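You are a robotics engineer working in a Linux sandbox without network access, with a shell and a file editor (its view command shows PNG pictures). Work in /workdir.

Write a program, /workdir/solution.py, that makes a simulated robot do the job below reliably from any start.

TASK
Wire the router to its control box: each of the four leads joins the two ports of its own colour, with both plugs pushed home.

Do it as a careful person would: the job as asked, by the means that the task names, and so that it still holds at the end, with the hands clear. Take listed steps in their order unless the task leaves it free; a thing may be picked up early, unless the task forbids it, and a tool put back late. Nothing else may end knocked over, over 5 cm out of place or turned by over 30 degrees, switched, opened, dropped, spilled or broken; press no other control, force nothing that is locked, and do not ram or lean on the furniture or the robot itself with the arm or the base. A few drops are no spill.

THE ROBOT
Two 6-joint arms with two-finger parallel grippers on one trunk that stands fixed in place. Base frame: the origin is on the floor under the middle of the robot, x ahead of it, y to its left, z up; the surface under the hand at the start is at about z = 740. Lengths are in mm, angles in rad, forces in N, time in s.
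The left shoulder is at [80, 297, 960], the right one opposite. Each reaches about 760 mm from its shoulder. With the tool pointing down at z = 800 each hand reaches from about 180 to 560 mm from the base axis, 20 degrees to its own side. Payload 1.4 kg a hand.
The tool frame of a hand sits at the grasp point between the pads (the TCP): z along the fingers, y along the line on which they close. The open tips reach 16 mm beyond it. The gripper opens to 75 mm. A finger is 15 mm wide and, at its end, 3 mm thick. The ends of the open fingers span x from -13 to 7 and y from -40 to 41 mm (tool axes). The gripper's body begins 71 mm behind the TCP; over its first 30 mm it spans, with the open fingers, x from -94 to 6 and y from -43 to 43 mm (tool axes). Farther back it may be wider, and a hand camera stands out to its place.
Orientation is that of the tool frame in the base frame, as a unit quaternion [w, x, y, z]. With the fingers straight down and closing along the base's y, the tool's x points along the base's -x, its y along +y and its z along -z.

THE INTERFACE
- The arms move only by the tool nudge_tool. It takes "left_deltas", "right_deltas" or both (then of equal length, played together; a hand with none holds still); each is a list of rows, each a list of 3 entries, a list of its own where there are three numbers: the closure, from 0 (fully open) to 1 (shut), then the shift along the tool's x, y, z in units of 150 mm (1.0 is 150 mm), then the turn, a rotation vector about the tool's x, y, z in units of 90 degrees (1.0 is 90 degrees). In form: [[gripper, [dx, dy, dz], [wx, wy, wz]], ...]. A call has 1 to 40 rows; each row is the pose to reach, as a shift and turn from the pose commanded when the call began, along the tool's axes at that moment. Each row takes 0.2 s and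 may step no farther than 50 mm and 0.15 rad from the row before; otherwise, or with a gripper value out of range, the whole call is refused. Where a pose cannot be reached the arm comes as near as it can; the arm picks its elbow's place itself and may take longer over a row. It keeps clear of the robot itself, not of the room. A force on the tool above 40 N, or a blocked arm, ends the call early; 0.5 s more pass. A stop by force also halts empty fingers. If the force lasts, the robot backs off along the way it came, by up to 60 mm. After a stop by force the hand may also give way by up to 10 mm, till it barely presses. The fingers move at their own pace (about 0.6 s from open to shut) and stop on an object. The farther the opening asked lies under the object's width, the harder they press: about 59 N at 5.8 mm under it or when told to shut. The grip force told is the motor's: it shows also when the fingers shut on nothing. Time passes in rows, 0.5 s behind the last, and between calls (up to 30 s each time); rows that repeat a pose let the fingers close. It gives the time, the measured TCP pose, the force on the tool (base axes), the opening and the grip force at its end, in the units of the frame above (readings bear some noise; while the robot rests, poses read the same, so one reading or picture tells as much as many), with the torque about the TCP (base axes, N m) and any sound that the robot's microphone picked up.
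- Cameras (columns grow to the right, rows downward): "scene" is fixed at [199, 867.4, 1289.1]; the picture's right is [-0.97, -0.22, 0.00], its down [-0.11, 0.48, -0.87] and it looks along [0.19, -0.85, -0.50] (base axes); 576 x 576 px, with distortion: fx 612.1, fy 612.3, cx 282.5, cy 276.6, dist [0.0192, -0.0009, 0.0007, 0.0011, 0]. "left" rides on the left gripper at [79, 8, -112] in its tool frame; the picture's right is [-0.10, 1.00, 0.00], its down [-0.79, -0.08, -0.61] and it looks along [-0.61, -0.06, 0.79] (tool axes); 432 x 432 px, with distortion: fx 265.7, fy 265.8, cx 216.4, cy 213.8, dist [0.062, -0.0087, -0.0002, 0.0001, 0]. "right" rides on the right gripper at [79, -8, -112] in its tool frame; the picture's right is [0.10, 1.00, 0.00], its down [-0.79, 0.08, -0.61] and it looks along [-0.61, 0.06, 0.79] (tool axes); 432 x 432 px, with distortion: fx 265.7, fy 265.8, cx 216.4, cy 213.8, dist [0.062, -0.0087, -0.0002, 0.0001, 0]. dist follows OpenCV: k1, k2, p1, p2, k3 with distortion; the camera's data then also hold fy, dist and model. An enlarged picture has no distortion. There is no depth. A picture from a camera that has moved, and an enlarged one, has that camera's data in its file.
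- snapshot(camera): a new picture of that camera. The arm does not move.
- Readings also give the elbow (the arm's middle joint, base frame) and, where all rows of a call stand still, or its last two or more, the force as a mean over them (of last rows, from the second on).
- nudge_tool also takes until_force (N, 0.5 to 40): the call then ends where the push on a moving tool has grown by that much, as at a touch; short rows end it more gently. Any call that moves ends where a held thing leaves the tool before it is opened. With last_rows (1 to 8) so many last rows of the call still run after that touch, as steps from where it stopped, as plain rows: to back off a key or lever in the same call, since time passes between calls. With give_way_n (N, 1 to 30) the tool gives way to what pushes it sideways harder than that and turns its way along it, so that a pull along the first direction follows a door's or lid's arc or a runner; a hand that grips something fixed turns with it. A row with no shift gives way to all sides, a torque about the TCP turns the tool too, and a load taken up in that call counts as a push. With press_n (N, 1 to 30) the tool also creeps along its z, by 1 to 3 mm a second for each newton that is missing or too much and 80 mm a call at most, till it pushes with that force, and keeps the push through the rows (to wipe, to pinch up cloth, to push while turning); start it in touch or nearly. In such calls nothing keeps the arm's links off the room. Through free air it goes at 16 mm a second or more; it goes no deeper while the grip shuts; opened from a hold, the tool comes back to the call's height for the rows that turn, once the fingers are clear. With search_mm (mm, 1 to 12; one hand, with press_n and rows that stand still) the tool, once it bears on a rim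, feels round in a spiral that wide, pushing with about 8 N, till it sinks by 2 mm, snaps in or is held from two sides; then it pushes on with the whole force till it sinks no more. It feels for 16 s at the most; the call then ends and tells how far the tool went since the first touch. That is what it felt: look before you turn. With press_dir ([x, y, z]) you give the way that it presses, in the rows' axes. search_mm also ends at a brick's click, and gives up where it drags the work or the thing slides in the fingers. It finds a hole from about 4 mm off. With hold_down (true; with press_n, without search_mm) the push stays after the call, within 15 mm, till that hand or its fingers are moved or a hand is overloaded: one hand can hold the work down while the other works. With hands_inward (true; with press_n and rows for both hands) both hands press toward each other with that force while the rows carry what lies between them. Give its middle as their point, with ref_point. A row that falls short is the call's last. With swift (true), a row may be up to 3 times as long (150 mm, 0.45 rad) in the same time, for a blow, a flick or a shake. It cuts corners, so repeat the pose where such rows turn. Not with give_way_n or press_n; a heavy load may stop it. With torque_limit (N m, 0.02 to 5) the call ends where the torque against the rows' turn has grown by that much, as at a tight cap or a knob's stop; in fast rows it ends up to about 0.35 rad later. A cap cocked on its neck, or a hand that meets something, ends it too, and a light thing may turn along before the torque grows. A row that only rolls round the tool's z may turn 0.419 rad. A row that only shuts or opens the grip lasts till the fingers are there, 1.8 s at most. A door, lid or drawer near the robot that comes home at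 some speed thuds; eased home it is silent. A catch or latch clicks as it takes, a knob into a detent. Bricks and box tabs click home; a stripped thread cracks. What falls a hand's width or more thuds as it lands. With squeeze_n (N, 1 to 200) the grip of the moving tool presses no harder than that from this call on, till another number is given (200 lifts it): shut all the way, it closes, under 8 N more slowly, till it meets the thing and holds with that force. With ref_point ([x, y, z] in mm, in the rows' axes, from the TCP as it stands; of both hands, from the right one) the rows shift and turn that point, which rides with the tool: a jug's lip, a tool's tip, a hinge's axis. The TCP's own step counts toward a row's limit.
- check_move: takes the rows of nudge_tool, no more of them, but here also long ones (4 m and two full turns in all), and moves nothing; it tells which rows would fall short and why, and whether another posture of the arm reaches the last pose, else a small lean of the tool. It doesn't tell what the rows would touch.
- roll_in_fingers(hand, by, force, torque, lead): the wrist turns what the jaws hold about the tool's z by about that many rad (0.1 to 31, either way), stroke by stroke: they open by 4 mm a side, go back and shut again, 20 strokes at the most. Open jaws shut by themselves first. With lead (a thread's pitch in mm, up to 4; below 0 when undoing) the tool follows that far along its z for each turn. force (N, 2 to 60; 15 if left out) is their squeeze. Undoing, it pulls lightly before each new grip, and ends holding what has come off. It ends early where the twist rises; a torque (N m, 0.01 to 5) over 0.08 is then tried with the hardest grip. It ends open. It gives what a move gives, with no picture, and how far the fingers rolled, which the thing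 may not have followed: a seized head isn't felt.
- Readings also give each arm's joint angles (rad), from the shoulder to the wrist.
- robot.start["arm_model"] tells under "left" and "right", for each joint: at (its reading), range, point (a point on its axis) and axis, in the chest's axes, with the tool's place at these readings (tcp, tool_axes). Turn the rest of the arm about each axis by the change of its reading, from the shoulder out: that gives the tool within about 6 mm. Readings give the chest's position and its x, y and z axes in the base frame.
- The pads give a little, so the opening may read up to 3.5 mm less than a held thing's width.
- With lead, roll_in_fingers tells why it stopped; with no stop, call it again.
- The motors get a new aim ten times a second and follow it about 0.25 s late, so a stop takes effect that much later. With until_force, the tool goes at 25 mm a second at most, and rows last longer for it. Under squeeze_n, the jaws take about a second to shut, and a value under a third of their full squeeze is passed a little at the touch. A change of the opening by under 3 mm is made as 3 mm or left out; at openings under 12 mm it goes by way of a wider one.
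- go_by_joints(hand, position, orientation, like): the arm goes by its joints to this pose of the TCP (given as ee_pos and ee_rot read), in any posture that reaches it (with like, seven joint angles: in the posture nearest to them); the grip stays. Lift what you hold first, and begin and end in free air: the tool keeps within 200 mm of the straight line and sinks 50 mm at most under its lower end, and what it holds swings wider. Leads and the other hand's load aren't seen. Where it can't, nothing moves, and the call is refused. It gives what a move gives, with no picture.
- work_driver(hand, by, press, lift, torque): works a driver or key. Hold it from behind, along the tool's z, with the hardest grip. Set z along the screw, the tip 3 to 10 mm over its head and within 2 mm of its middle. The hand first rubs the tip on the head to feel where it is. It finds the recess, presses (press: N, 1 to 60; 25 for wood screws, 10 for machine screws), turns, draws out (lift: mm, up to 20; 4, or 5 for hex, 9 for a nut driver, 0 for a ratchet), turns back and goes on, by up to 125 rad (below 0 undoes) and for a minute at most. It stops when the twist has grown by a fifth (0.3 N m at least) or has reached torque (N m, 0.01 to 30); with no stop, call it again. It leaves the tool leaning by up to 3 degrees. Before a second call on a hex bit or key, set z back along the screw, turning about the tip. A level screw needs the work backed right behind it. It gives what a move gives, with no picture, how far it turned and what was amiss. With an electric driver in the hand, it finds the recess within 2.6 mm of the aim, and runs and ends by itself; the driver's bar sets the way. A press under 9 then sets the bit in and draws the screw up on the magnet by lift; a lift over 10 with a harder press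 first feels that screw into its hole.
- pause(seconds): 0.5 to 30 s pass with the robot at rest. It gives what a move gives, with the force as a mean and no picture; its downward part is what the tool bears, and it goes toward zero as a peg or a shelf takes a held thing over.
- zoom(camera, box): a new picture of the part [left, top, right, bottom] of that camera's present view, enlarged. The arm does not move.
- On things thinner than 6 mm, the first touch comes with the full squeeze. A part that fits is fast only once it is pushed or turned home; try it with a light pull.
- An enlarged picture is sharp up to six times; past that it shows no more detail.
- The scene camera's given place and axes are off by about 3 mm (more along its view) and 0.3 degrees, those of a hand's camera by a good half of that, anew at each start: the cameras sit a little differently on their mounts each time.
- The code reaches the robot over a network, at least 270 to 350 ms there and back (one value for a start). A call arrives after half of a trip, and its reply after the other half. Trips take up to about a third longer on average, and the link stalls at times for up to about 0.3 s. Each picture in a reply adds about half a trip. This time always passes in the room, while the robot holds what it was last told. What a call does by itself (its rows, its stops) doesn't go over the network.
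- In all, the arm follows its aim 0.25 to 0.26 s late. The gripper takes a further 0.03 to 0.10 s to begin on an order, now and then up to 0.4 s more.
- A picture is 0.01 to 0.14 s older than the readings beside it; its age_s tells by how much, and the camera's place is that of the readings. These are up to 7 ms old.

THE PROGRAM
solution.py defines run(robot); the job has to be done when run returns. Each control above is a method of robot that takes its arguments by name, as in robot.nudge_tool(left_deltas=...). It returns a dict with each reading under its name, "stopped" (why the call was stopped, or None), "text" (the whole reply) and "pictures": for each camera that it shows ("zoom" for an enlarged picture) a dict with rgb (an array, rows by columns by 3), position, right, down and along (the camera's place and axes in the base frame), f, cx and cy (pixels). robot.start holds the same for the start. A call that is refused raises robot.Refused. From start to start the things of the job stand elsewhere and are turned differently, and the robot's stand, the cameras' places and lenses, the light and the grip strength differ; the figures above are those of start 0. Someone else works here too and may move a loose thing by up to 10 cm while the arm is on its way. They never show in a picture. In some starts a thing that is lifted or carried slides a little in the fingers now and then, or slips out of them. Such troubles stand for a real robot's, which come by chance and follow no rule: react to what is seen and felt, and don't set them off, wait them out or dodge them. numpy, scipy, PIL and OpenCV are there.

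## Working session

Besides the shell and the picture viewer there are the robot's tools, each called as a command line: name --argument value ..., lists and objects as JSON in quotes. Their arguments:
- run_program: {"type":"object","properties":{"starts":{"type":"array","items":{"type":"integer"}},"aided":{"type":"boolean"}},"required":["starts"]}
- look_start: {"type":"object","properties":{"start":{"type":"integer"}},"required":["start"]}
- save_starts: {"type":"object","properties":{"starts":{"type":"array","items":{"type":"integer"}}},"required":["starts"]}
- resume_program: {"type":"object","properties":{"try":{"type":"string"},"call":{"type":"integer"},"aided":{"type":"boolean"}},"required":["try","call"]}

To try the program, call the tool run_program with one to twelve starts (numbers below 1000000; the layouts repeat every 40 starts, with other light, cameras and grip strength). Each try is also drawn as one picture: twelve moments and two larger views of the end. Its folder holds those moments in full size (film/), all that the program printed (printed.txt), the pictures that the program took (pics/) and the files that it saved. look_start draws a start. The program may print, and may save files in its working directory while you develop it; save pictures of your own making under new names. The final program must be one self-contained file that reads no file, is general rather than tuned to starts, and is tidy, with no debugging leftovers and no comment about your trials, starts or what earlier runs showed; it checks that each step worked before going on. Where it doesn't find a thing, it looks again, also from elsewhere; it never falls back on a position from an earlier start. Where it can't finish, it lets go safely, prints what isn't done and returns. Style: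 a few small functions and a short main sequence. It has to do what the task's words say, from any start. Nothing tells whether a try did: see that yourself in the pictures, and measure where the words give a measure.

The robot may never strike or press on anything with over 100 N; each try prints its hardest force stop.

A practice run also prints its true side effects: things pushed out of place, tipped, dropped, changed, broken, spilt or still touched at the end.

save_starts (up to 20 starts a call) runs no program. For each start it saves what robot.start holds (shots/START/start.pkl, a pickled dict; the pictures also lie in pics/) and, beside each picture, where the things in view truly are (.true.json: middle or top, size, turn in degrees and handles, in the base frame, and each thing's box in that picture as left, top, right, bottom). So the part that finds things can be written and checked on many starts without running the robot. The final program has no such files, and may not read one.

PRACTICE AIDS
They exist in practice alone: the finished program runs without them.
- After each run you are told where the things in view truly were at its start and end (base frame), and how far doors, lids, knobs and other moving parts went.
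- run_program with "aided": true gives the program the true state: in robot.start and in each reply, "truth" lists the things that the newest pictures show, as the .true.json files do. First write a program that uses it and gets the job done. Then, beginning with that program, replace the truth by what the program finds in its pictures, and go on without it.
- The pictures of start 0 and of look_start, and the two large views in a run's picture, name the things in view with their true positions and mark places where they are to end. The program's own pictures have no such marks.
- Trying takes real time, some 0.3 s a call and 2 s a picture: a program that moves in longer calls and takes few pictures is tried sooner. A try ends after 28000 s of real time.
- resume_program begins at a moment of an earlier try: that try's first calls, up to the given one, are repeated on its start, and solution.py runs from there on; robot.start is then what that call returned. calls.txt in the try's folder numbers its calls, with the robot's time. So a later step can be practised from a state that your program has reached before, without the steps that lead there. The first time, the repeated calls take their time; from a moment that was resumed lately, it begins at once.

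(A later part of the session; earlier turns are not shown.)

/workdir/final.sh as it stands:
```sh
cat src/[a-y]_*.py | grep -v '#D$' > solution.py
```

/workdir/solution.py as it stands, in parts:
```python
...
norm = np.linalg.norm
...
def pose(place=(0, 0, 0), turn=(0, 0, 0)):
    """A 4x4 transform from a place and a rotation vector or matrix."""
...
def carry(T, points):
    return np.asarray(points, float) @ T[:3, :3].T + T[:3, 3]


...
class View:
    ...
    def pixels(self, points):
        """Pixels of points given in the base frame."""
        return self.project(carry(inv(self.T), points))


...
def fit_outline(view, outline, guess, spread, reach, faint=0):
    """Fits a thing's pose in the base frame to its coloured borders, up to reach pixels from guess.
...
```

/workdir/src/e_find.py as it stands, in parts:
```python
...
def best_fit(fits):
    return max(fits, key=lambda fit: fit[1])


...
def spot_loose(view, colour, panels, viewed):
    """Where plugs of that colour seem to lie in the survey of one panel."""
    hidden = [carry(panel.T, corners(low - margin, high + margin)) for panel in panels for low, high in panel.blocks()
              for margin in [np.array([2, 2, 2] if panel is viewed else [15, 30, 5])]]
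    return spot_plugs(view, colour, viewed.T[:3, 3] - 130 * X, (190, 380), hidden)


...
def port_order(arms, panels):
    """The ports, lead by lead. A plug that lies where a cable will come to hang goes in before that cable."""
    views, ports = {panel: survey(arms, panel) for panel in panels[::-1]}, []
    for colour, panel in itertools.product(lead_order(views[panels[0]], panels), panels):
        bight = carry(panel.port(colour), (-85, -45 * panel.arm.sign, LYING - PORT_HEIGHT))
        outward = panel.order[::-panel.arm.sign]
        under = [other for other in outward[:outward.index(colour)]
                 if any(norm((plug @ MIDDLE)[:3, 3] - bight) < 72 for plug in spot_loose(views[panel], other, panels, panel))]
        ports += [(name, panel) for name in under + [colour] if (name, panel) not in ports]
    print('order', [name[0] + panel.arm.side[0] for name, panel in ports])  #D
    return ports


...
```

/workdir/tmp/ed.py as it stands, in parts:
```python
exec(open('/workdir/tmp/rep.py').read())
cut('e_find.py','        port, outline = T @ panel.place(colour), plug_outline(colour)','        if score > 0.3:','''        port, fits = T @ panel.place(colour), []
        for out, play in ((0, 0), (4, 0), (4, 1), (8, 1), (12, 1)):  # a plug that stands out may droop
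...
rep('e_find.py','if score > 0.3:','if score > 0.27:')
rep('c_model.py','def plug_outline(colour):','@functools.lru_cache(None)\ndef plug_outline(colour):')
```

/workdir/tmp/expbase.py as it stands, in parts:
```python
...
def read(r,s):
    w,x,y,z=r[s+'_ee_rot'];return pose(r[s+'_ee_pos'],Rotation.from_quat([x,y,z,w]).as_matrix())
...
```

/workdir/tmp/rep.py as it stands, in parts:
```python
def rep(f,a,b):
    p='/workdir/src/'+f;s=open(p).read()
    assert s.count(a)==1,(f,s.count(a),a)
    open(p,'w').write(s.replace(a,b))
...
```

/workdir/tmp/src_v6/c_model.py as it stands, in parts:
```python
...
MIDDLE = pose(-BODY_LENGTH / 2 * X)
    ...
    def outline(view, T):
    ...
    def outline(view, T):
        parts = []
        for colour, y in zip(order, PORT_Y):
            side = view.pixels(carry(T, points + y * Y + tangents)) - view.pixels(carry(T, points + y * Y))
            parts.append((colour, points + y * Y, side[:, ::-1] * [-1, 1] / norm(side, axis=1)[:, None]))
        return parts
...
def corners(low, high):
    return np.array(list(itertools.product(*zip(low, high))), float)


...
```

```bash
cd /workdir && awk 'length>120{print NR": "$0}' solution.py; sed -n '/^def resting_place/,/^def put_down/p;/^GRASP/,/^def hand_points/p' solution.py
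```

```text
264:     return lambda view, T: [(colour, carry(roll, points), normals) for colour, points, normals in outline(view, T @ roll)]
374:             cv2.fillConvexPoly(plate, cv2.convexHull(view.pixels(carry(T, corners(-half, half) + y * Y)).astype(np.int32)), weight)
678:                  if any(norm((plug @ MIDDLE)[:3, 3] - bight) < 72 for plug in spot_loose(views[panel], other, panels, panel))]
711: ROLLS = [MIDDLE @ pose(7 * Z, 0.2 * Y) @ pose(turn=roll * X) @ inv(MIDDLE) for roll in (1.1, -1.1)]  # to tip a plug over
740:         return cv2.distanceTransform(region.astype(np.uint8), cv2.DIST_L2, 3) * norm(plug[:3, 3] - view.T[:3, 3]) / view.f[0]
818:     seen, share = best_fit((T, share * (norm(gap(plug, T)[:3]) < doubt) * (T[:3, 0] @ plug[:3, 0] > 0.8)) for T, share in fits)
957:         """Checks the plug just lifted. Lying midway between the fingers, it also shows how far aside the camera sits."""
973:         self.T, share = best_fit(fit_outline(view, self.panel.outline, self.T @ pose(y * Y), [10, 10, 10, 0.1, 0.1, 0.1], reach)
GRASP = hand_pose((-24, 0, 12.5), 0, np.radians(32))  # the tool in the frame of the plug it holds
ROLLS = [MIDDLE @ pose(7 * Z, 0.2 * Y) @ pose(turn=roll * X) @ inv(MIDDLE) for roll in (1.1, -1.1)]  # to tip a plug over
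Grasp = collections.namedtuple("Grasp", "cost pose opening firm")


def hand_points(opening):
def resting_place(arm, plugger, view, colour, plug, port, panels):
    """A free place, from beside a lying plug to before its port, where one arm can lay it and the plugger take it.

    A plug that is held across its narrow way is laid down rolled, so that it tips onto its wide side.
    As its cable may twist it back, it is rolled now this way, now that.
    """
    depth, patch = clutter(view, colour, plug), level_grid((-18, 0), (30, 27), -BODY_HEIGHT / 2, 3).reshape(-1, 3)
    middle, hand, places = (plug @ MIDDLE)[:3, 3], carry(GRASP, hand_points(33)), []
    rolls = ROLLS[::(-1) ** len(arm.tried)] if arm.width < BODY_WIDTH[colour] - 2.4 else [np.eye(4)]
    for away, part, turned in itertools.product(range(55, 190, 8), np.linspace(0, 1, 7), (1, 0.75, 0.5, 0.25, 0)):
        spot = np.array([port[0, 3] - away, middle[1] + part * (port[1, 3] - middle[1]), LYING])
        place = pose(spot, turned * heading(plug) * Z) @ inv(MIDDLE)
        cost = abs(norm(spot - middle) - 30) / 4 + 15 * (1 - turned) * abs(heading(plug))
        cost += 60 * depth(carry(inv(plug) @ place, patch)).mean()
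        for rank, roll in enumerate(rolls):
            room = clearance(np.vstack([carry(place, hand), carry(place @ roll, hand)]), panels)
            places.append((cost + 40 * rank + 6 * max(14 - room, 0), place, place @ roll))
    places.sort(key=lambda entry: entry[0])
    return next((laid for _, place, laid in places
                 if all(mover.reaches(shifted(T @ GRASP, -20 * X), T @ GRASP, shifted(T @ GRASP, 60 * Z))
                        for mover, T in ((arm, laid), (plugger, place)))), plug)


def put_down(arm, held, place):
```

```bash
cd /workdir && cat > tmp/e.py <<'E'
exec(open('/workdir/tmp/rep.py').read())
rep('c_model.py','''    return lambda view, T: [(colour, carry(roll, points), normals) for colour, points, normals in outline(view, T @ roll)]
''','''    return lambda view, T: [(colour, carry(roll, points), normals)
                            for colour, points, normals in outline(view, T @ roll)]
''')
rep('c_model.py','''            cv2.fillConvexPoly(plate, cv2.convexHull(view.pixels(carry(T, corners(-half, half) + y * Y)).astype(np.int32)), weight)
''','''            pixels = view.pixels(carry(T, corners(-half, half) + y * Y))
            cv2.fillConvexPoly(plate, cv2.convexHull(pixels.astype(np.int32)), weight)
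''')
rep('e_find.py','''        under = [other for other in outward[:outward.index(colour)]
                 if any(norm((plug @ MIDDLE)[:3, 3] - bight) < 72 for plug in spot_loose(views[panel], other, panels, panel))]
        ports += [(name, panel) for name in under + [colour] if (name, panel) not in ports]
''','''        under = [other for other in outward[:outward.index(colour)]
                 if any(norm((plug @ MIDDLE)[:3, 3] - bight) < 72
                        for plug in spot_loose(views[panel], other, panels, panel))]
        ports += [(name, panel) for name in under + [colour] if (name, panel) not in ports]
''')
rep('f_pick.py','  # to tip a plug over','  # to tip it over')
rep('f_pick.py','''DIST_L2, 3) * norm(plug[:3, 3] - view.T[:3, 3]) / view.f[0]

''','''DIST_L2, 3) * pixel

    pixel = norm(plug[:3, 3] - view.T[:3, 3]) / view.f[0]
''')
rep('f_pick.py','''(T[:3, 0] @ plug[:3, 0] > 0.8)) for T, share in fits)''','''(T[:3, 0] @ plug[:3, 0] > 0.8))
                           for T, share in fits)''')
rep('g_job.py','Checks the plug just lifted. Lying midway between the fingers, it also shows how far aside the camera sits.','Checks the plug just lifted. Held midway between the fingers, it shows how far aside the camera sits.')
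rep('g_job.py','''        self.T, share = best_fit(fit_outline(view, self.panel.outline, self.T @ pose(y * Y), [10, 10, 10, 0.1, 0.1, 0.1], reach)
''','''        spread = [10, 10, 10, 0.1, 0.1, 0.1]
        self.T, share = best_fit(fit_outline(view, self.panel.outline, self.T @ pose(y * Y), spread, reach)
''')
E
python3 tmp/e.py && sh final.sh && awk 'length>120{print NR": "$0}' solution.py; python3 -c "import solution"; cp -r src tmp/src_v7; cp solution.py tmp/final_v7.py; sed -n '/^def clutter/,/^@functools/p;/^# -* the job/,$p' solution.py
```

```text
def clutter(view, colour, plug):
    """A function that tells how deep points, given in a lying plug's frame, reach into the other leads.

    Cables are taken to be as high as they look wide; whatever looks much wider is a plug.
    """
    def inside(region):
        return cv2.distanceTransform(region.astype(np.uint8), cv2.DIST_L2, 3) * pixel

    pixel = norm(plug[:3, 3] - view.T[:3, 3]) / view.f[0]
    heights = 2 * np.max([inside(mask) for name, mask in view.masks.items() if name != colour], axis=0)
    heights[inside(heights < 11) < 7.5] = BODY_HEIGHT

    def depth(points):
        below = view.pixels(carry(plug, points * (X + Y) - 4 * Z))
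        return np.maximum(sample(heights, below) - BODY_HEIGHT / 2 - points[:, 2], 0)
    return depth


@functools.lru_cache(None)
# ---------------------------------------------------------------- the job

def reseat(arms, panel, colour):
    """Pushes home a plug that sits in its port."""
    arm = plugging_arm(arms, panel, colour, panel.arm)
    insertion = Insertion(take_turn(arms, arm), panel, colour)
    try:
        insertion.retake()
        insertion.push()
    finally:
        arm.relax()
        let_go(arm)


def fetch_and_plug(arms, panels, panel, colour, plug, view, room):
    """Takes a lying plug and plugs it in. Failing that, lays it where it is easier to take."""
    port = panel.port(colour)
    arm = take_turn(arms, choose_arm(arms, colour, plug, port, panels))
    plugger, insertion = plugging_arm(arms, panel, colour, arm), Insertion(arm, panel, colour)
    try:
        firm = pick(arm, colour, plug, panels, room)
        insertion.inspect()
        if not firm:
            raise Setback("the plug needs a better place for a firm grasp")
        if arm is not plugger:
            raise Setback("only the other arm reaches the port")
        insertion.bring()
        insertion.find_hole()
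        insertion.push()
    finally:
        arm.relax()
        if arm.is_laden() and not insertion.entered:
            insertion.withdraw()
            put_down(arm, insertion.held, resting_place(arm, plugger, view, colour, plug, port, panels))
        let_go(arm)


def connect(arms, panels, panel, colour):
    """Tries until a port has its plug, keeping more or less room (mm) to the boxes each time."""
    for arm in arms:
        arm.tried = []
    for room in (7, 7, 10, 4, 13):
        try:
            plug, view = find_plug(arms, panels, panel, colour)
            if plug is None:
                reseat(arms, panel, colour)
            else:
                fetch_and_plug(arms, panels, panel, colour, plug, view, room)
            return
        except (Setback, panel.arm.robot.Refused) as reason:
            print(f"{colour} plug, {panel.arm.side} box: {reason}")


def wire(arms, panels):
    """Plugs lead after lead, then checks all ports and goes over those that are not home. Gives what is left."""
    ports = pending = port_order(arms, panels)
    for limit in HOME_GAPS:
        for colour, panel in pending:
            connect(arms, panels, panel, colour)
        for panel in panels:
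            survey(arms, panel)
        pending = [(colour, panel) for colour, panel in ports if panel.gaps.get(colour, np.inf) > limit]
        if not pending:
            break
    return [f"{colour} plug at the {panel.arm.side} box" for colour, panel in pending]


def run(robot):
    arms = [Arm(robot, "left"), Arm(robot, "right")]
    try:
        for arm in arms:
            arm.sync()
        undone = wire(arms, find_panels(arms))
    except (Setback, robot.Refused) as reason:
        undone = [f"the wiring, as {reason}"]
    for arm in arms:
        arm.park()
    print("Not done: " + "; ".join(undone) if undone else "All eight plugs are home.")
```

run_program --starts '[1005,1052,1097,1135,1178,1225,1272,1317,1353,1361,1404,1451]'

```text
start 1005: the program ran to its end; ended at 1278 s after 753 calls; force stops 2, the hardest at 50 N; side effects: none; picture: runs/031_start1005/film.png
truly, at the start (base frame, mm): yellow lead middle [330.0, 32.0, 746.0]; yellow plug middle [382.0, 286.0, 758.0], turned -16.0 degrees; yellow plug middle [314.0, -226.0, 748.0], turned -177.0 degrees; red lead middle [321.0, 104.0, 744.0]; red plug middle [299.0, 361.0, 748.0], turned 6.0 degrees; red plug middle [319.0, -152.0, 748.0], turned -178.0 degrees; green lead middle [375.0, 63.0, 743.0]; green plug middle [379.0, 325.0, 748.0], turned 0.0 degrees; green plug middle [372.0, -199.0, 748.0], turned 179.0 degrees; blue lead middle [424.0, 33.0, 743.0]; blue plug middle [424.0, 294.0, 748.0], turned 0.0 degrees; blue plug middle [427.0, -229.0, 748.0], turned -180.0 degrees; short divider middle [430.0, -279.0, 789.0], turned 0.0 degrees; short divider middle [430.0, -325.0, 789.0], turned 0.0 degrees; side slat middle [410.0, -380.0, 763.0], turned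 0.0 degrees; side slat middle [410.0, -418.0, 763.0], turned 0.0 degrees
truly, at the end (base frame, mm): yellow lead middle [395.0, 66.0, 768.0]; yellow plug middle [473.0, 273.0, 785.0], turned -89.0 degrees; yellow plug middle [473.0, -139.0, 785.0], turned -90.0 degrees; red lead middle [347.0, 118.0, 761.0]; red plug middle [473.0, 227.0, 785.0], turned -90.0 degrees; red plug middle [473.0, -1.0, 785.0], turned -89.0 degrees; green lead middle [355.0, 45.0, 756.0]; green plug middle [475.0, 181.0, 785.0], turned -90.0 degrees; green plug middle [475.0, -93.0, 784.0], turned -90.0 degrees; blue lead middle [384.0, 135.0, 762.0]; blue plug middle [474.0, 319.0, 785.0], turned -89.0 degrees; blue plug middle [474.0, -47.0, 785.0], turned -90.0 degrees; side slat middle [410.0, -456.0, 763.0], turned 0.0 degrees; side slat middle [410.0, -418.0, 763.0], turned 0.0 degrees; side slat middle [410.0, -380.0, 763.0], turned 0.0 degrees; short divider middle [430.0, -325.0, 789.0], turned 0.0 degrees
green plug, left box: the plug needs a better place for a firm grasp
blue plug, left box: the fingers do not get down beside the plug
red plug, right box: the plug is not clearly seen in the fingers
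yellow plug, right box: the fingers do not get down beside the plug
yellow plug, right box: the plug is not clearly seen in the fingers
blue plug, right box: the fingers do not get down beside the plug
All eight plugs are home.

start 1052: the program ran to its end; ended at 793 s after 477 calls; force stops 0; side effects: none; picture: runs/031_start1052/film.png
truly, at the start (base frame, mm): yellow lead middle [297.0, 108.0, 743.0]; yellow plug middle [311.0, 367.0, 748.0], turned -3.0 degrees; yellow plug middle [282.0, -151.0, 748.0], turned 177.0 degrees; red lead middle [352.0, 141.0, 744.0]; red plug middle [351.0, 401.0, 748.0], turned 0.0 degrees; red plug middle [377.0, -114.0, 748.0], turned -162.0 degrees; green lead middle [366.0, 70.0, 743.0]; green plug middle [394.0, 330.0, 748.0], turned -6.0 degrees; green plug middle [344.0, -190.0, 748.0], turned -178.0 degrees; blue lead middle [446.0, 64.0, 743.0]; blue plug middle [433.0, 325.0, 748.0], turned 3.0 degrees; blue plug middle [460.0, -197.0, 748.0], turned -177.0 degrees; short divider middle [430.0, -279.0, 789.0], turned 0.0 degrees; short divider middle [430.0, -325.0, 789.0], turned 0.0 degrees; side slat middle [410.0, -380.0, 763.0], turned 0.0 degrees
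truly, at the end (base frame, mm): yellow lead middle [388.0, 68.0, 779.0]; yellow plug middle [473.0, 272.0, 785.0], turned -89.0 degrees; yellow plug middle [473.0, -138.0, 785.0], turned -92.0 degrees; red lead middle [368.0, 107.0, 778.0]; red plug middle [473.0, 227.0, 785.0], turned -114.0 degrees; red plug middle [473.0, -1.0, 785.0], turned 121.0 degrees; green lead middle [360.0, 33.0, 760.0]; green plug middle [475.0, 181.0, 785.0], turned -90.0 degrees; green plug middle [475.0, -93.0, 785.0], turned -90.0 degrees; blue lead middle [380.0, 134.0, 758.0]; blue plug middle [474.0, 319.0, 785.0], turned -90.0 degrees; blue plug middle [474.0, -47.0, 785.0], turned -90.0 degrees; side slat middle [410.0, -456.0, 763.0], turned 0.0 degrees; side slat middle [410.0, -418.0, 763.0], turned 0.0 degrees; side slat middle [410.0, -380.0, 763.0], turned 0.0 degrees; short divider middle [430.0, -325.0, 789.0], turned 0.0 degrees
yellow plug, right box: the plug needs a better place for a firm grasp
All eight plugs are home.

start 1097: the program ran to its end; ended at 731 s after 450 calls; force stops 0; side effects: none; picture: runs/031_start1097/film.png
truly, at the start (base frame, mm): yellow lead middle [340.0, 192.0, 743.0]; yellow plug middle [329.0, 451.0, 748.0], turned 2.0 degrees; yellow plug middle [351.0, -68.0, 748.0], turned -178.0 degrees; red lead middle [387.0, 202.0, 743.0]; red plug middle [373.0, 461.0, 748.0], turned 3.0 degrees; red plug middle [401.0, -58.0, 748.0], turned -177.0 degrees; green lead middle [433.0, 221.0, 743.0]; green plug middle [428.0, 483.0, 748.0], turned 1.0 degrees; green plug middle [439.0, -41.0, 748.0], turned -179.0 degrees; blue lead middle [487.0, 150.0, 743.0]; blue plug middle [478.0, 411.0, 748.0], turned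 2.0 degrees; blue plug middle [499.0, -112.0, 748.0], turned -178.0 degrees; short divider middle [480.0, -179.0, 789.0], turned 0.0 degrees; short divider middle [480.0, -225.0, 789.0], turned 0.0 degrees; side slat middle [460.0, -280.0, 763.0], turned 0.0 degrees; side slat middle [460.0, -318.0, 763.0], turned 0.0 degrees
truly, at the end (base frame, mm): yellow lead middle [443.0, 165.0, 776.0]; yellow plug middle [523.0, 373.0, 785.0], turned -89.0 degrees; yellow plug middle [523.0, -39.0, 785.0], turned -90.0 degrees; red lead middle [397.0, 216.0, 759.0]; red plug middle [523.0, 327.0, 785.0], turned -90.0 degrees; red plug middle [523.0, 99.0, 785.0], turned -90.0 degrees; green lead middle [405.0, 149.0, 759.0]; green plug middle [525.0, 281.0, 785.0], turned -90.0 degrees; green plug middle [525.0, 7.0, 785.0], turned -90.0 degrees; blue lead middle [429.0, 235.0, 758.0]; blue plug middle [524.0, 419.0, 785.0], turned -90.0 degrees; blue plug middle [524.0, 53.0, 785.0], turned -91.0 degrees; handle bar middle [362.0, -540.0, 749.0], turned -90.0 degrees; side slat middle [460.0, -356.0, 763.0], turned 0.0 degrees; side slat middle [460.0, -318.0, 763.0], turned 0.0 degrees; side slat middle [460.0, -280.0, 763.0], turned 0.0 degrees
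All eight plugs are home.

start 1135: the program ran to its end; ended at 788 s after 484 calls; force stops 0; side effects: none; picture: runs/031_start1135/film.png
truly, at the start (base frame, mm): yellow lead middle [343.0, 30.0, 743.0]; yellow plug middle [350.0, 289.0, 748.0], turned -2.0 degrees; yellow plug middle [336.0, -230.0, 748.0], turned 178.0 degrees; red lead middle [395.0, 81.0, 743.0]; red plug middle [394.0, 341.0, 748.0], turned 0.0 degrees; red plug middle [396.0, -178.0, 748.0], turned -178.0 degrees; green lead middle [455.0, 39.0, 744.0]; green plug middle [458.0, 300.0, 748.0], turned -2.0 degrees; green plug middle [449.0, -222.0, 748.0], turned 172.0 degrees; blue lead middle [451.0, -15.0, 743.0]; blue plug middle [500.0, 240.0, 748.0], turned -11.0 degrees; blue plug middle [401.0, -270.0, 748.0], turned 172.0 degrees; short divider middle [480.0, -329.0, 789.0], turned 0.0 degrees; short divider middle [480.0, -375.0, 789.0], turned 0.0 degrees
truly, at the end (base frame, mm): yellow lead middle [443.0, 16.0, 775.0]; yellow plug middle [523.0, 223.0, 785.0], turned -90.0 degrees; yellow plug middle [523.0, -189.0, 785.0], turned -90.0 degrees; red lead middle [398.0, 63.0, 759.0]; red plug middle [523.0, 177.0, 785.0], turned -90.0 degrees; red plug middle [523.0, -51.0, 785.0], turned -90.0 degrees; green lead middle [416.0, 10.0, 758.0]; green plug middle [525.0, 131.0, 785.0], turned -90.0 degrees; green plug middle [525.0, -143.0, 785.0], turned -90.0 degrees; blue lead middle [428.0, 77.0, 756.0]; blue plug middle [524.0, 269.0, 785.0], turned -90.0 degrees; blue plug middle [524.0, -97.0, 785.0], turned -90.0 degrees; side slat middle [460.0, -468.0, 763.0], turned 0.0 degrees; side slat middle [460.0, -506.0, 763.0], turned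 0.0 degrees; side slat middle [460.0, -430.0, 763.0], turned 0.0 degrees; short divider middle [480.0, -375.0, 789.0], turned 0.0 degrees
blue plug, right box: the plug needs a better place for a firm grasp
All eight plugs are home.

start 1178: the program ran to its end; ended at 781 s after 482 calls; force stops 0; side effects: none; picture: runs/031_start1178/film.png
truly, at the start (base frame, mm): yellow lead middle [280.0, 88.0, 743.0]; yellow plug middle [281.0, 348.0, 748.0], turned 0.0 degrees; yellow plug middle [280.0, -172.0, 748.0], turned 180.0 degrees; red lead middle [350.0, 178.0, 743.0]; red plug middle [346.0, 438.0, 748.0], turned 1.0 degrees; red plug middle [354.0, -81.0, 748.0], turned -179.0 degrees; green lead middle [397.0, 199.0, 743.0]; green plug middle [388.0, 461.0, 748.0], turned 2.0 degrees; green plug middle [407.0, -62.0, 748.0], turned -178.0 degrees; blue lead middle [461.0, 244.0, 743.0]; blue plug middle [468.0, 505.0, 748.0], turned -1.0 degrees; blue plug middle [457.0, -17.0, 748.0], turned 179.0 degrees; short divider middle [430.0, -179.0, 789.0], turned 0.0 degrees; short divider middle [430.0, -225.0, 789.0], turned 0.0 degrees; side slat middle [410.0, -280.0, 763.0], turned 0.0 degrees; side slat middle [410.0, -318.0, 763.0], turned 0.0 degrees
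truly, at the end (base frame, mm): yellow lead middle [393.0, 165.0, 776.0]; yellow plug middle [473.0, 373.0, 785.0], turned -89.0 degrees; yellow plug middle [473.0, -39.0, 785.0], turned -90.0 degrees; red lead middle [347.0, 210.0, 759.0]; red plug middle [473.0, 327.0, 785.0], turned -90.0 degrees; red plug middle [473.0, 99.0, 785.0], turned -90.0 degrees; green lead middle [355.0, 147.0, 759.0]; green plug middle [475.0, 281.0, 785.0], turned -90.0 degrees; green plug middle [475.0, 7.0, 785.0], turned -90.0 degrees; blue lead middle [379.0, 234.0, 758.0]; blue plug middle [474.0, 419.0, 785.0], turned -90.0 degrees; blue plug middle [474.0, 53.0, 785.0], turned -90.0 degrees; handle bar middle [312.0, -540.0, 749.0], turned -90.0 degrees; side slat middle [410.0, -356.0, 763.0], turned 0.0 degrees; side slat middle [410.0, -318.0, 763.0], turned 0.0 degrees; caddy floor middle [465.0, -540.0, 749.0], turned -90.0 degrees
blue plug, left box: the plug needs a better place for a firm grasp
All eight plugs are home.

start 1225: the program ran to its end; ended at 685 s after 423 calls; force stops 0; side effects: none; picture: runs/031_start1225/film.png
truly, at the start (base frame, mm): yellow lead middle [294.0, -23.0, 743.0]; yellow plug middle [276.0, 236.0, 748.0], turned 4.0 degrees; yellow plug middle [312.0, -282.0, 748.0], turned -176.0 degrees; red lead middle [432.0, 138.0, 744.0]; red plug middle [425.0, 395.0, 748.0], turned -5.0 degrees; red plug middle [449.0, -118.0, 748.0], turned -172.0 degrees; green lead middle [334.0, 54.0, 743.0]; green plug middle [321.0, 316.0, 748.0], turned 3.0 degrees; green plug middle [348.0, -207.0, 748.0], turned -177.0 degrees; blue lead middle [422.0, 69.0, 743.0]; blue plug middle [395.0, 328.0, 748.0], turned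 6.0 degrees; blue plug middle [445.0, -192.0, 748.0], turned -176.0 degrees; short divider middle [430.0, -279.0, 789.0], turned 0.0 degrees; short divider middle [430.0, -325.0, 789.0], turned 0.0 degrees; side slat middle [410.0, -380.0, 763.0], turned 0.0 degrees; side slat middle [410.0, -418.0, 763.0], turned 0.0 degrees
truly, at the end (base frame, mm): yellow lead middle [393.0, 65.0, 775.0]; yellow plug middle [473.0, 272.0, 785.0], turned -89.0 degrees; yellow plug middle [473.0, -139.0, 785.0], turned -90.0 degrees; red lead middle [349.0, 112.0, 758.0]; red plug middle [473.0, 227.0, 785.0], turned -90.0 degrees; red plug middle [473.0, -1.0, 785.0], turned -90.0 degrees; green lead middle [354.0, 43.0, 760.0]; green plug middle [475.0, 181.0, 785.0], turned -90.0 degrees; green plug middle [475.0, -93.0, 785.0], turned -90.0 degrees; blue lead middle [380.0, 135.0, 757.0]; blue plug middle [474.0, 319.0, 785.0], turned -90.0 degrees; blue plug middle [474.0, -47.0, 785.0], turned -90.0 degrees; side slat middle [410.0, -456.0, 763.0], turned 0.0 degrees; side slat middle [410.0, -418.0, 763.0], turned 0.0 degrees; side slat middle [410.0, -380.0, 763.0], turned 0.0 degrees; handle bar middle [312.0, -640.0, 749.0], turned -90.0 degrees
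All eight plugs are home.

start 1272: the program ran to its end; ended at 774 s after 478 calls; force stops 0; side effects: none; picture: runs/031_start1272/film.png
truly, at the start (base frame, mm): yellow lead middle [280.0, -77.0, 743.0]; yellow plug middle [275.0, 183.0, 748.0], turned 1.0 degrees; yellow plug middle [285.0, -336.0, 748.0], turned -179.0 degrees; red lead middle [318.0, 26.0, 743.0]; red plug middle [337.0, 285.0, 748.0], turned -4.0 degrees; red plug middle [300.0, -233.0, 748.0], turned 176.0 degrees; green lead middle [388.0, 22.0, 743.0]; green plug middle [393.0, 284.0, 748.0], turned -1.0 degrees; green plug middle [385.0, -240.0, 748.0], turned 179.0 degrees; blue lead middle [457.0, -3.0, 743.0]; blue plug middle [462.0, 258.0, 748.0], turned -1.0 degrees; blue plug middle [455.0, -265.0, 748.0], turned 179.0 degrees; short divider middle [430.0, -329.0, 789.0], turned 0.0 degrees; short divider middle [430.0, -375.0, 789.0], turned 0.0 degrees; side slat middle [410.0, -430.0, 763.0], turned 0.0 degrees
truly, at the end (base frame, mm): yellow lead middle [392.0, 15.0, 776.0]; yellow plug middle [473.0, 223.0, 785.0], turned -89.0 degrees; yellow plug middle [473.0, -189.0, 785.0], turned -91.0 degrees; red lead middle [347.0, 64.0, 760.0]; red plug middle [473.0, 177.0, 785.0], turned -90.0 degrees; red plug middle [473.0, -51.0, 785.0], turned -90.0 degrees; green lead middle [354.0, -4.0, 759.0]; green plug middle [475.0, 131.0, 785.0], turned -90.0 degrees; green plug middle [475.0, -143.0, 785.0], turned -90.0 degrees; blue lead middle [379.0, 85.0, 758.0]; blue plug middle [474.0, 269.0, 785.0], turned -90.0 degrees; blue plug middle [474.0, -97.0, 785.0], turned -90.0 degrees; side slat middle [410.0, -468.0, 763.0], turned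 0.0 degrees; side slat middle [410.0, -430.0, 763.0], turned 0.0 degrees; side slat middle [410.0, -506.0, 763.0], turned 0.0 degrees; short divider middle [430.0, -375.0, 789.0], turned 0.0 degrees
blue plug, left box: the plug needs a better place for a firm grasp
All eight plugs are home.

start 1317: the program ran to its end; ended at 729 s after 445 calls; force stops 0; side effects: none; picture: runs/031_start1317/film.png
truly, at the start (base frame, mm): yellow lead middle [288.0, -81.0, 743.0]; yellow plug middle [272.0, 174.0, 748.0], turned -5.0 degrees; yellow plug middle [326.0, -335.0, 748.0], turned -175.0 degrees; red lead middle [291.0, 21.0, 744.0]; red plug middle [279.0, 280.0, 748.0], turned 5.0 degrees; red plug middle [332.0, -233.0, 748.0], turned -161.0 degrees; green lead middle [393.0, 60.0, 743.0]; green plug middle [385.0, 322.0, 748.0], turned 2.0 degrees; green plug middle [402.0, -202.0, 748.0], turned -178.0 degrees; blue lead middle [449.0, -4.0, 743.0]; blue plug middle [433.0, 256.0, 748.0], turned 4.0 degrees; blue plug middle [468.0, -265.0, 748.0], turned -176.0 degrees; short divider middle [430.0, -329.0, 789.0], turned 0.0 degrees; short divider middle [430.0, -375.0, 789.0], turned 0.0 degrees; side slat middle [410.0, -430.0, 763.0], turned 0.0 degrees; end panel middle [600.0, -400.0, 885.0], turned 180.0 degrees
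truly, at the end (base frame, mm): yellow lead middle [392.0, 16.0, 775.0]; yellow plug middle [473.0, 222.0, 785.0], turned -88.0 degrees; yellow plug middle [473.0, -189.0, 785.0], turned -90.0 degrees; red lead middle [347.0, 65.0, 760.0]; red plug middle [473.0, 177.0, 785.0], turned -90.0 degrees; red plug middle [473.0, -51.0, 785.0], turned -90.0 degrees; green lead middle [353.0, -2.0, 759.0]; green plug middle [475.0, 131.0, 785.0], turned -90.0 degrees; green plug middle [475.0, -143.0, 785.0], turned -32.0 degrees; blue lead middle [379.0, 85.0, 759.0]; blue plug middle [474.0, 269.0, 785.0], turned -90.0 degrees; blue plug middle [474.0, -97.0, 785.0], turned -90.0 degrees; side slat middle [410.0, -468.0, 763.0], turned 0.0 degrees; short divider middle [430.0, -375.0, 789.0], turned 0.0 degrees; side slat middle [410.0, -430.0, 763.0], turned 0.0 degrees; side slat middle [410.0, -506.0, 763.0], turned 0.0 degrees
yellow plug, left box: the plug needs a better place for a firm grasp
All eight plugs are home.

start 1353: the program ran to its end; ended at 894 s after 528 calls; force stops 0; side effects: none; picture: runs/031_start1353/film.png
truly, at the start (base frame, mm): yellow lead middle [301.0, 148.0, 743.0]; yellow plug middle [295.0, 408.0, 748.0], turned -1.0 degrees; yellow plug middle [309.0, -112.0, 748.0], turned -179.0 degrees; red lead middle [323.0, 224.0, 743.0]; red plug middle [309.0, 483.0, 748.0], turned 3.0 degrees; red plug middle [335.0, -36.0, 748.0], turned -177.0 degrees; green lead middle [425.0, 212.0, 743.0]; green plug middle [471.0, 470.0, 748.0], turned -10.0 degrees; green plug middle [381.0, -46.0, 748.0], turned 170.0 degrees; blue lead middle [458.0, 129.0, 743.0]; blue plug middle [442.0, 389.0, 748.0], turned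 6.0 degrees; blue plug middle [464.0, -131.0, 748.0], turned -176.0 degrees; short divider middle [430.0, -179.0, 789.0], turned 0.0 degrees; short divider middle [430.0, -225.0, 789.0], turned 0.0 degrees; side slat middle [410.0, -280.0, 763.0], turned 0.0 degrees; side slat middle [410.0, -318.0, 763.0], turned 0.0 degrees
truly, at the end (base frame, mm): yellow lead middle [391.0, 172.0, 772.0]; yellow plug middle [473.0, 373.0, 785.0], turned -89.0 degrees; yellow plug middle [473.0, -39.0, 785.0], turned -91.0 degrees; red lead middle [348.0, 213.0, 758.0]; red plug middle [473.0, 327.0, 785.0], turned -90.0 degrees; red plug middle [473.0, 99.0, 785.0], turned -90.0 degrees; green lead middle [386.0, 159.0, 765.0]; green plug middle [475.0, 281.0, 785.0], turned -90.0 degrees; green plug middle [475.0, 7.0, 785.0], turned 98.0 degrees; blue lead middle [384.0, 236.0, 758.0]; blue plug middle [474.0, 419.0, 785.0], turned -90.0 degrees; blue plug middle [475.0, 53.0, 785.0], turned -90.0 degrees; handle bar middle [312.0, -540.0, 749.0], turned -90.0 degrees; side slat middle [410.0, -356.0, 763.0], turned 0.0 degrees; side slat middle [410.0, -318.0, 763.0], turned 0.0 degrees; caddy floor middle [465.0, -540.0, 749.0], turned -90.0 degrees
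green plug, left box: the plug is not clearly seen in the fingers
blue plug, right box: the plug is not clearly seen in the fingers
All eight plugs are home.

start 1361: the program ran to its end; ended at 794 s after 490 calls; force stops 0; side effects: none; picture: runs/031_start1361/film.png
truly, at the start (base frame, mm): yellow lead middle [290.0, 98.0, 743.0]; yellow plug middle [291.0, 357.0, 748.0], turned 0.0 degrees; yellow plug middle [290.0, -162.0, 748.0], turned 180.0 degrees; red lead middle [328.0, 78.0, 743.0]; red plug middle [335.0, 338.0, 748.0], turned -1.0 degrees; red plug middle [323.0, -181.0, 748.0], turned 179.0 degrees; green lead middle [391.0, 171.0, 743.0]; green plug middle [407.0, 432.0, 748.0], turned -3.0 degrees; green plug middle [377.0, -91.0, 748.0], turned 177.0 degrees; blue lead middle [454.0, 119.0, 743.0]; blue plug middle [462.0, 380.0, 748.0], turned -1.0 degrees; blue plug middle [449.0, -143.0, 748.0], turned 179.0 degrees; short divider middle [430.0, -229.0, 789.0], turned 0.0 degrees; short divider middle [430.0, -275.0, 789.0], turned 0.0 degrees; side slat middle [410.0, -330.0, 763.0], turned 0.0 degrees; side slat middle [410.0, -368.0, 763.0], turned 0.0 degrees
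truly, at the end (base frame, mm): yellow lead middle [393.0, 116.0, 776.0]; yellow plug middle [473.0, 323.0, 785.0], turned -90.0 degrees; yellow plug middle [473.0, -89.0, 785.0], turned -91.0 degrees; red lead middle [347.0, 162.0, 760.0]; red plug middle [473.0, 277.0, 785.0], turned -90.0 degrees; red plug middle [473.0, 49.0, 785.0], turned -90.0 degrees; green lead middle [354.0, 103.0, 759.0]; green plug middle [475.0, 231.0, 785.0], turned -90.0 degrees; green plug middle [475.0, -43.0, 785.0], turned -79.0 degrees; blue lead middle [380.0, 183.0, 758.0]; blue plug middle [474.0, 369.0, 785.0], turned -90.0 degrees; blue plug middle [474.0, 3.0, 785.0], turned -89.0 degrees; side slat middle [410.0, -406.0, 763.0], turned 0.0 degrees; handle bar middle [312.0, -590.0, 749.0], turned -90.0 degrees; side slat middle [410.0, -368.0, 763.0], turned 0.0 degrees; side slat middle [410.0, -330.0, 763.0], turned 0.0 degrees
blue plug, left box: the plug needs a better place for a firm grasp
All eight plugs are home.

start 1404: the program ran to its end; ended at 727 s after 441 calls; force stops 0; side effects: none; picture: runs/031_start1404/film.png
truly, at the start (base frame, mm): yellow lead middle [341.0, -11.0, 743.0]; yellow plug middle [333.0, 249.0, 748.0], turned 2.0 degrees; yellow plug middle [350.0, -270.0, 748.0], turned -178.0 degrees; red lead middle [394.0, -24.0, 743.0]; red plug middle [391.0, 236.0, 748.0], turned 1.0 degrees; red plug middle [397.0, -283.0, 748.0], turned -179.0 degrees; green lead middle [439.0, 19.0, 743.0]; green plug middle [431.0, 281.0, 748.0], turned 2.0 degrees; green plug middle [449.0, -243.0, 748.0], turned -178.0 degrees; blue lead middle [514.0, -60.0, 743.0]; blue plug middle [505.0, 201.0, 748.0], turned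 2.0 degrees; blue plug middle [526.0, -322.0, 748.0], turned -178.0 degrees; short divider middle [480.0, -379.0, 789.0], turned 0.0 degrees; short divider middle [480.0, -425.0, 789.0], turned 0.0 degrees; side slat middle [460.0, -480.0, 763.0], turned 0.0 degrees
truly, at the end (base frame, mm): yellow lead middle [442.0, -35.0, 777.0]; yellow plug middle [523.0, 172.0, 785.0], turned -88.0 degrees; yellow plug middle [523.0, -239.0, 785.0], turned -90.0 degrees; red lead middle [397.0, 15.0, 760.0]; red plug middle [523.0, 127.0, 785.0], turned -90.0 degrees; red plug middle [523.0, -101.0, 785.0], turned -90.0 degrees; green lead middle [404.0, -44.0, 759.0]; green plug middle [525.0, 81.0, 785.0], turned -90.0 degrees; green plug middle [525.0, -193.0, 785.0], turned 24.0 degrees; blue lead middle [429.0, 35.0, 759.0]; blue plug middle [524.0, 219.0, 785.0], turned -90.0 degrees; blue plug middle [524.0, -147.0, 785.0], turned -90.0 degrees; short divider middle [480.0, -425.0, 789.0], turned 0.0 degrees; side slat middle [460.0, -480.0, 763.0], turned 0.0 degrees; short divider middle [480.0, -379.0, 789.0], turned 0.0 degrees; side slat middle [460.0, -518.0, 763.0], turned 0.0 degrees
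blue plug, left box: the plug is not clearly seen in the fingers
All eight plugs are home.

start 1451: the program ran to its end; ended at 1650 s after 907 calls; force stops 2, the hardest at 40 N; side effects: none; picture: runs/031_start1451/film.png
truly, at the start (base frame, mm): yellow lead middle [293.0, 86.0, 743.0]; yellow plug middle [283.0, 346.0, 748.0], turned 2.0 degrees; yellow plug middle [304.0, -173.0, 748.0], turned -178.0 degrees; red lead middle [335.0, 179.0, 743.0]; red plug middle [325.0, 438.0, 748.0], turned 2.0 degrees; red plug middle [346.0, -81.0, 748.0], turned -178.0 degrees; green lead middle [392.0, 167.0, 743.0]; green plug middle [385.0, 429.0, 748.0], turned 2.0 degrees; green plug middle [401.0, -95.0, 748.0], turned -178.0 degrees; blue lead middle [442.0, 117.0, 743.0]; blue plug middle [428.0, 378.0, 748.0], turned 3.0 degrees; blue plug middle [459.0, -145.0, 748.0], turned -177.0 degrees; short divider middle [430.0, -229.0, 789.0], turned 0.0 degrees; short divider middle [430.0, -275.0, 789.0], turned 0.0 degrees; side slat middle [410.0, -330.0, 763.0], turned 0.0 degrees; side slat middle [410.0, -368.0, 763.0], turned 0.0 degrees
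truly, at the end (base frame, mm): yellow lead middle [401.0, 120.0, 777.0]; yellow plug middle [473.0, 323.0, 785.0], turned -90.0 degrees; yellow plug middle [472.0, -88.0, 785.0], turned -93.0 degrees; red lead middle [325.0, 142.0, 751.0]; red plug middle [473.0, 277.0, 785.0], turned -90.0 degrees; red plug middle [349.0, -90.0, 748.0], turned -162.0 degrees; green lead middle [358.0, 111.0, 760.0]; green plug middle [475.0, 231.0, 785.0], turned -90.0 degrees; green plug middle [475.0, -43.0, 785.0], turned 13.0 degrees; blue lead middle [379.0, 184.0, 757.0]; blue plug middle [474.0, 369.0, 784.0], turned -90.0 degrees; blue plug middle [474.0, 3.0, 785.0], turned -91.0 degrees; side slat middle [410.0, -406.0, 763.0], turned 0.0 degrees; handle bar middle [312.0, -590.0, 749.0], turned -90.0 degrees; side slat middle [410.0, -368.0, 763.0], turned 0.0 degrees; side slat middle [410.0, -330.0, 763.0], turned 0.0 degrees
blue plug, left box: the panel is not clearly seen
blue plug, left box: the panel is not clearly seen
blue plug, left box: the panel is not clearly seen
blue plug, left box: the panel is not clearly seen
blue plug, left box: the plug is not where it was seen
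red plug, right box: the plug is not where it was seen
red plug, right box: the plug is not where it was seen
red plug, right box: the plug is not where it was seen
red plug, right box: the plug is not where it was seen
red plug, right box: the plug is not where it was seen
blue plug, left box: another lead is caught between the fingers
blue plug, left box: the plug sits badly in the fingers
red plug, right box: the plug is not where it was seen
red plug, right box: the plug is not where it was seen
red plug, right box: the plug is not where it was seen
red plug, right box: the plug is not where it was seen
red plug, right box: the plug is not where it was seen
red plug, right box: the plug is not where it was seen
red plug, right box: the plug is not where it was seen
red plug, right box: the plug is not where it was seen
red plug, right box: the plug is not where it was seen
red plug, right box: the plug is not where it was seen
red plug, right box: the plug is not where it was seen
red plug, right box: the plug is not where it was seen
red plug, right box: the plug is not where it was seen
red plug, right box: the plug is not where it was seen
red plug, right box: the plug is not where it was seen
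Not done: red plug at the right box
```

```bash
cd /workdir && ls runs | tail -20 && ls runs/031_start1451 && cat runs/031_start1451/printed.txt && wc -l solution.py src/* && diff solution.py tmp/final_v7.py && echo same
```

```text
030_start23
030_start27
030_start3
030_start34
030_start38
030_start6
030_start7
030_start9
031_start1005
031_start1052
031_start1097
031_start1135
031_start1178
031_start1225
031_start1272
031_start1317
031_start1353
031_start1361
031_start1404
031_start1451
calls.txt
film
film.png
pics
printed.txt
solution.py
blue plug, left box: the panel is not clearly seen
blue plug, left box: the panel is not clearly seen
blue plug, left box: the panel is not clearly seen
blue plug, left box: the panel is not clearly seen
blue plug, left box: the plug is not where it was seen
red plug, right box: the plug is not where it was seen
red plug, right box: the plug is not where it was seen
red plug, right box: the plug is not where it was seen
red plug, right box: the plug is not where it was seen
red plug, right box: the plug is not where it was seen
blue plug, left box: another lead is caught between the fingers
blue plug, left box: the plug sits badly in the fingers
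red plug, right box: the plug is not where it was seen
red plug, right box: the plug is not where it was seen
red plug, right box: the plug is not where it was seen
red plug, right box: the plug is not where it was seen
red plug, right box: the plug is not where it was seen
red plug, right box: the plug is not where it was seen
red plug, right box: the plug is not where it was seen
red plug, right box: the plug is not where it was seen
red plug, right box: the plug is not where it was seen
red plug, right box: the plug is not where it was seen
red plug, right box: the plug is not where it was seen
red plug, right box: the plug is not where it was seen
red plug, right box: the plug is not where it was seen
red plug, right box: the plug is not where it was seen
red plug, right box: the plug is not where it was seen
Not done: red plug at the right box
  1153 solution.py
   101 src/a_geom.py
   104 src/b_view.py
   175 src/c_model.py
   179 src/d_arm.py
   161 src/e_find.py
   208 src/f_pick.py
   253 src/g_job.py
  2334 total
same
```

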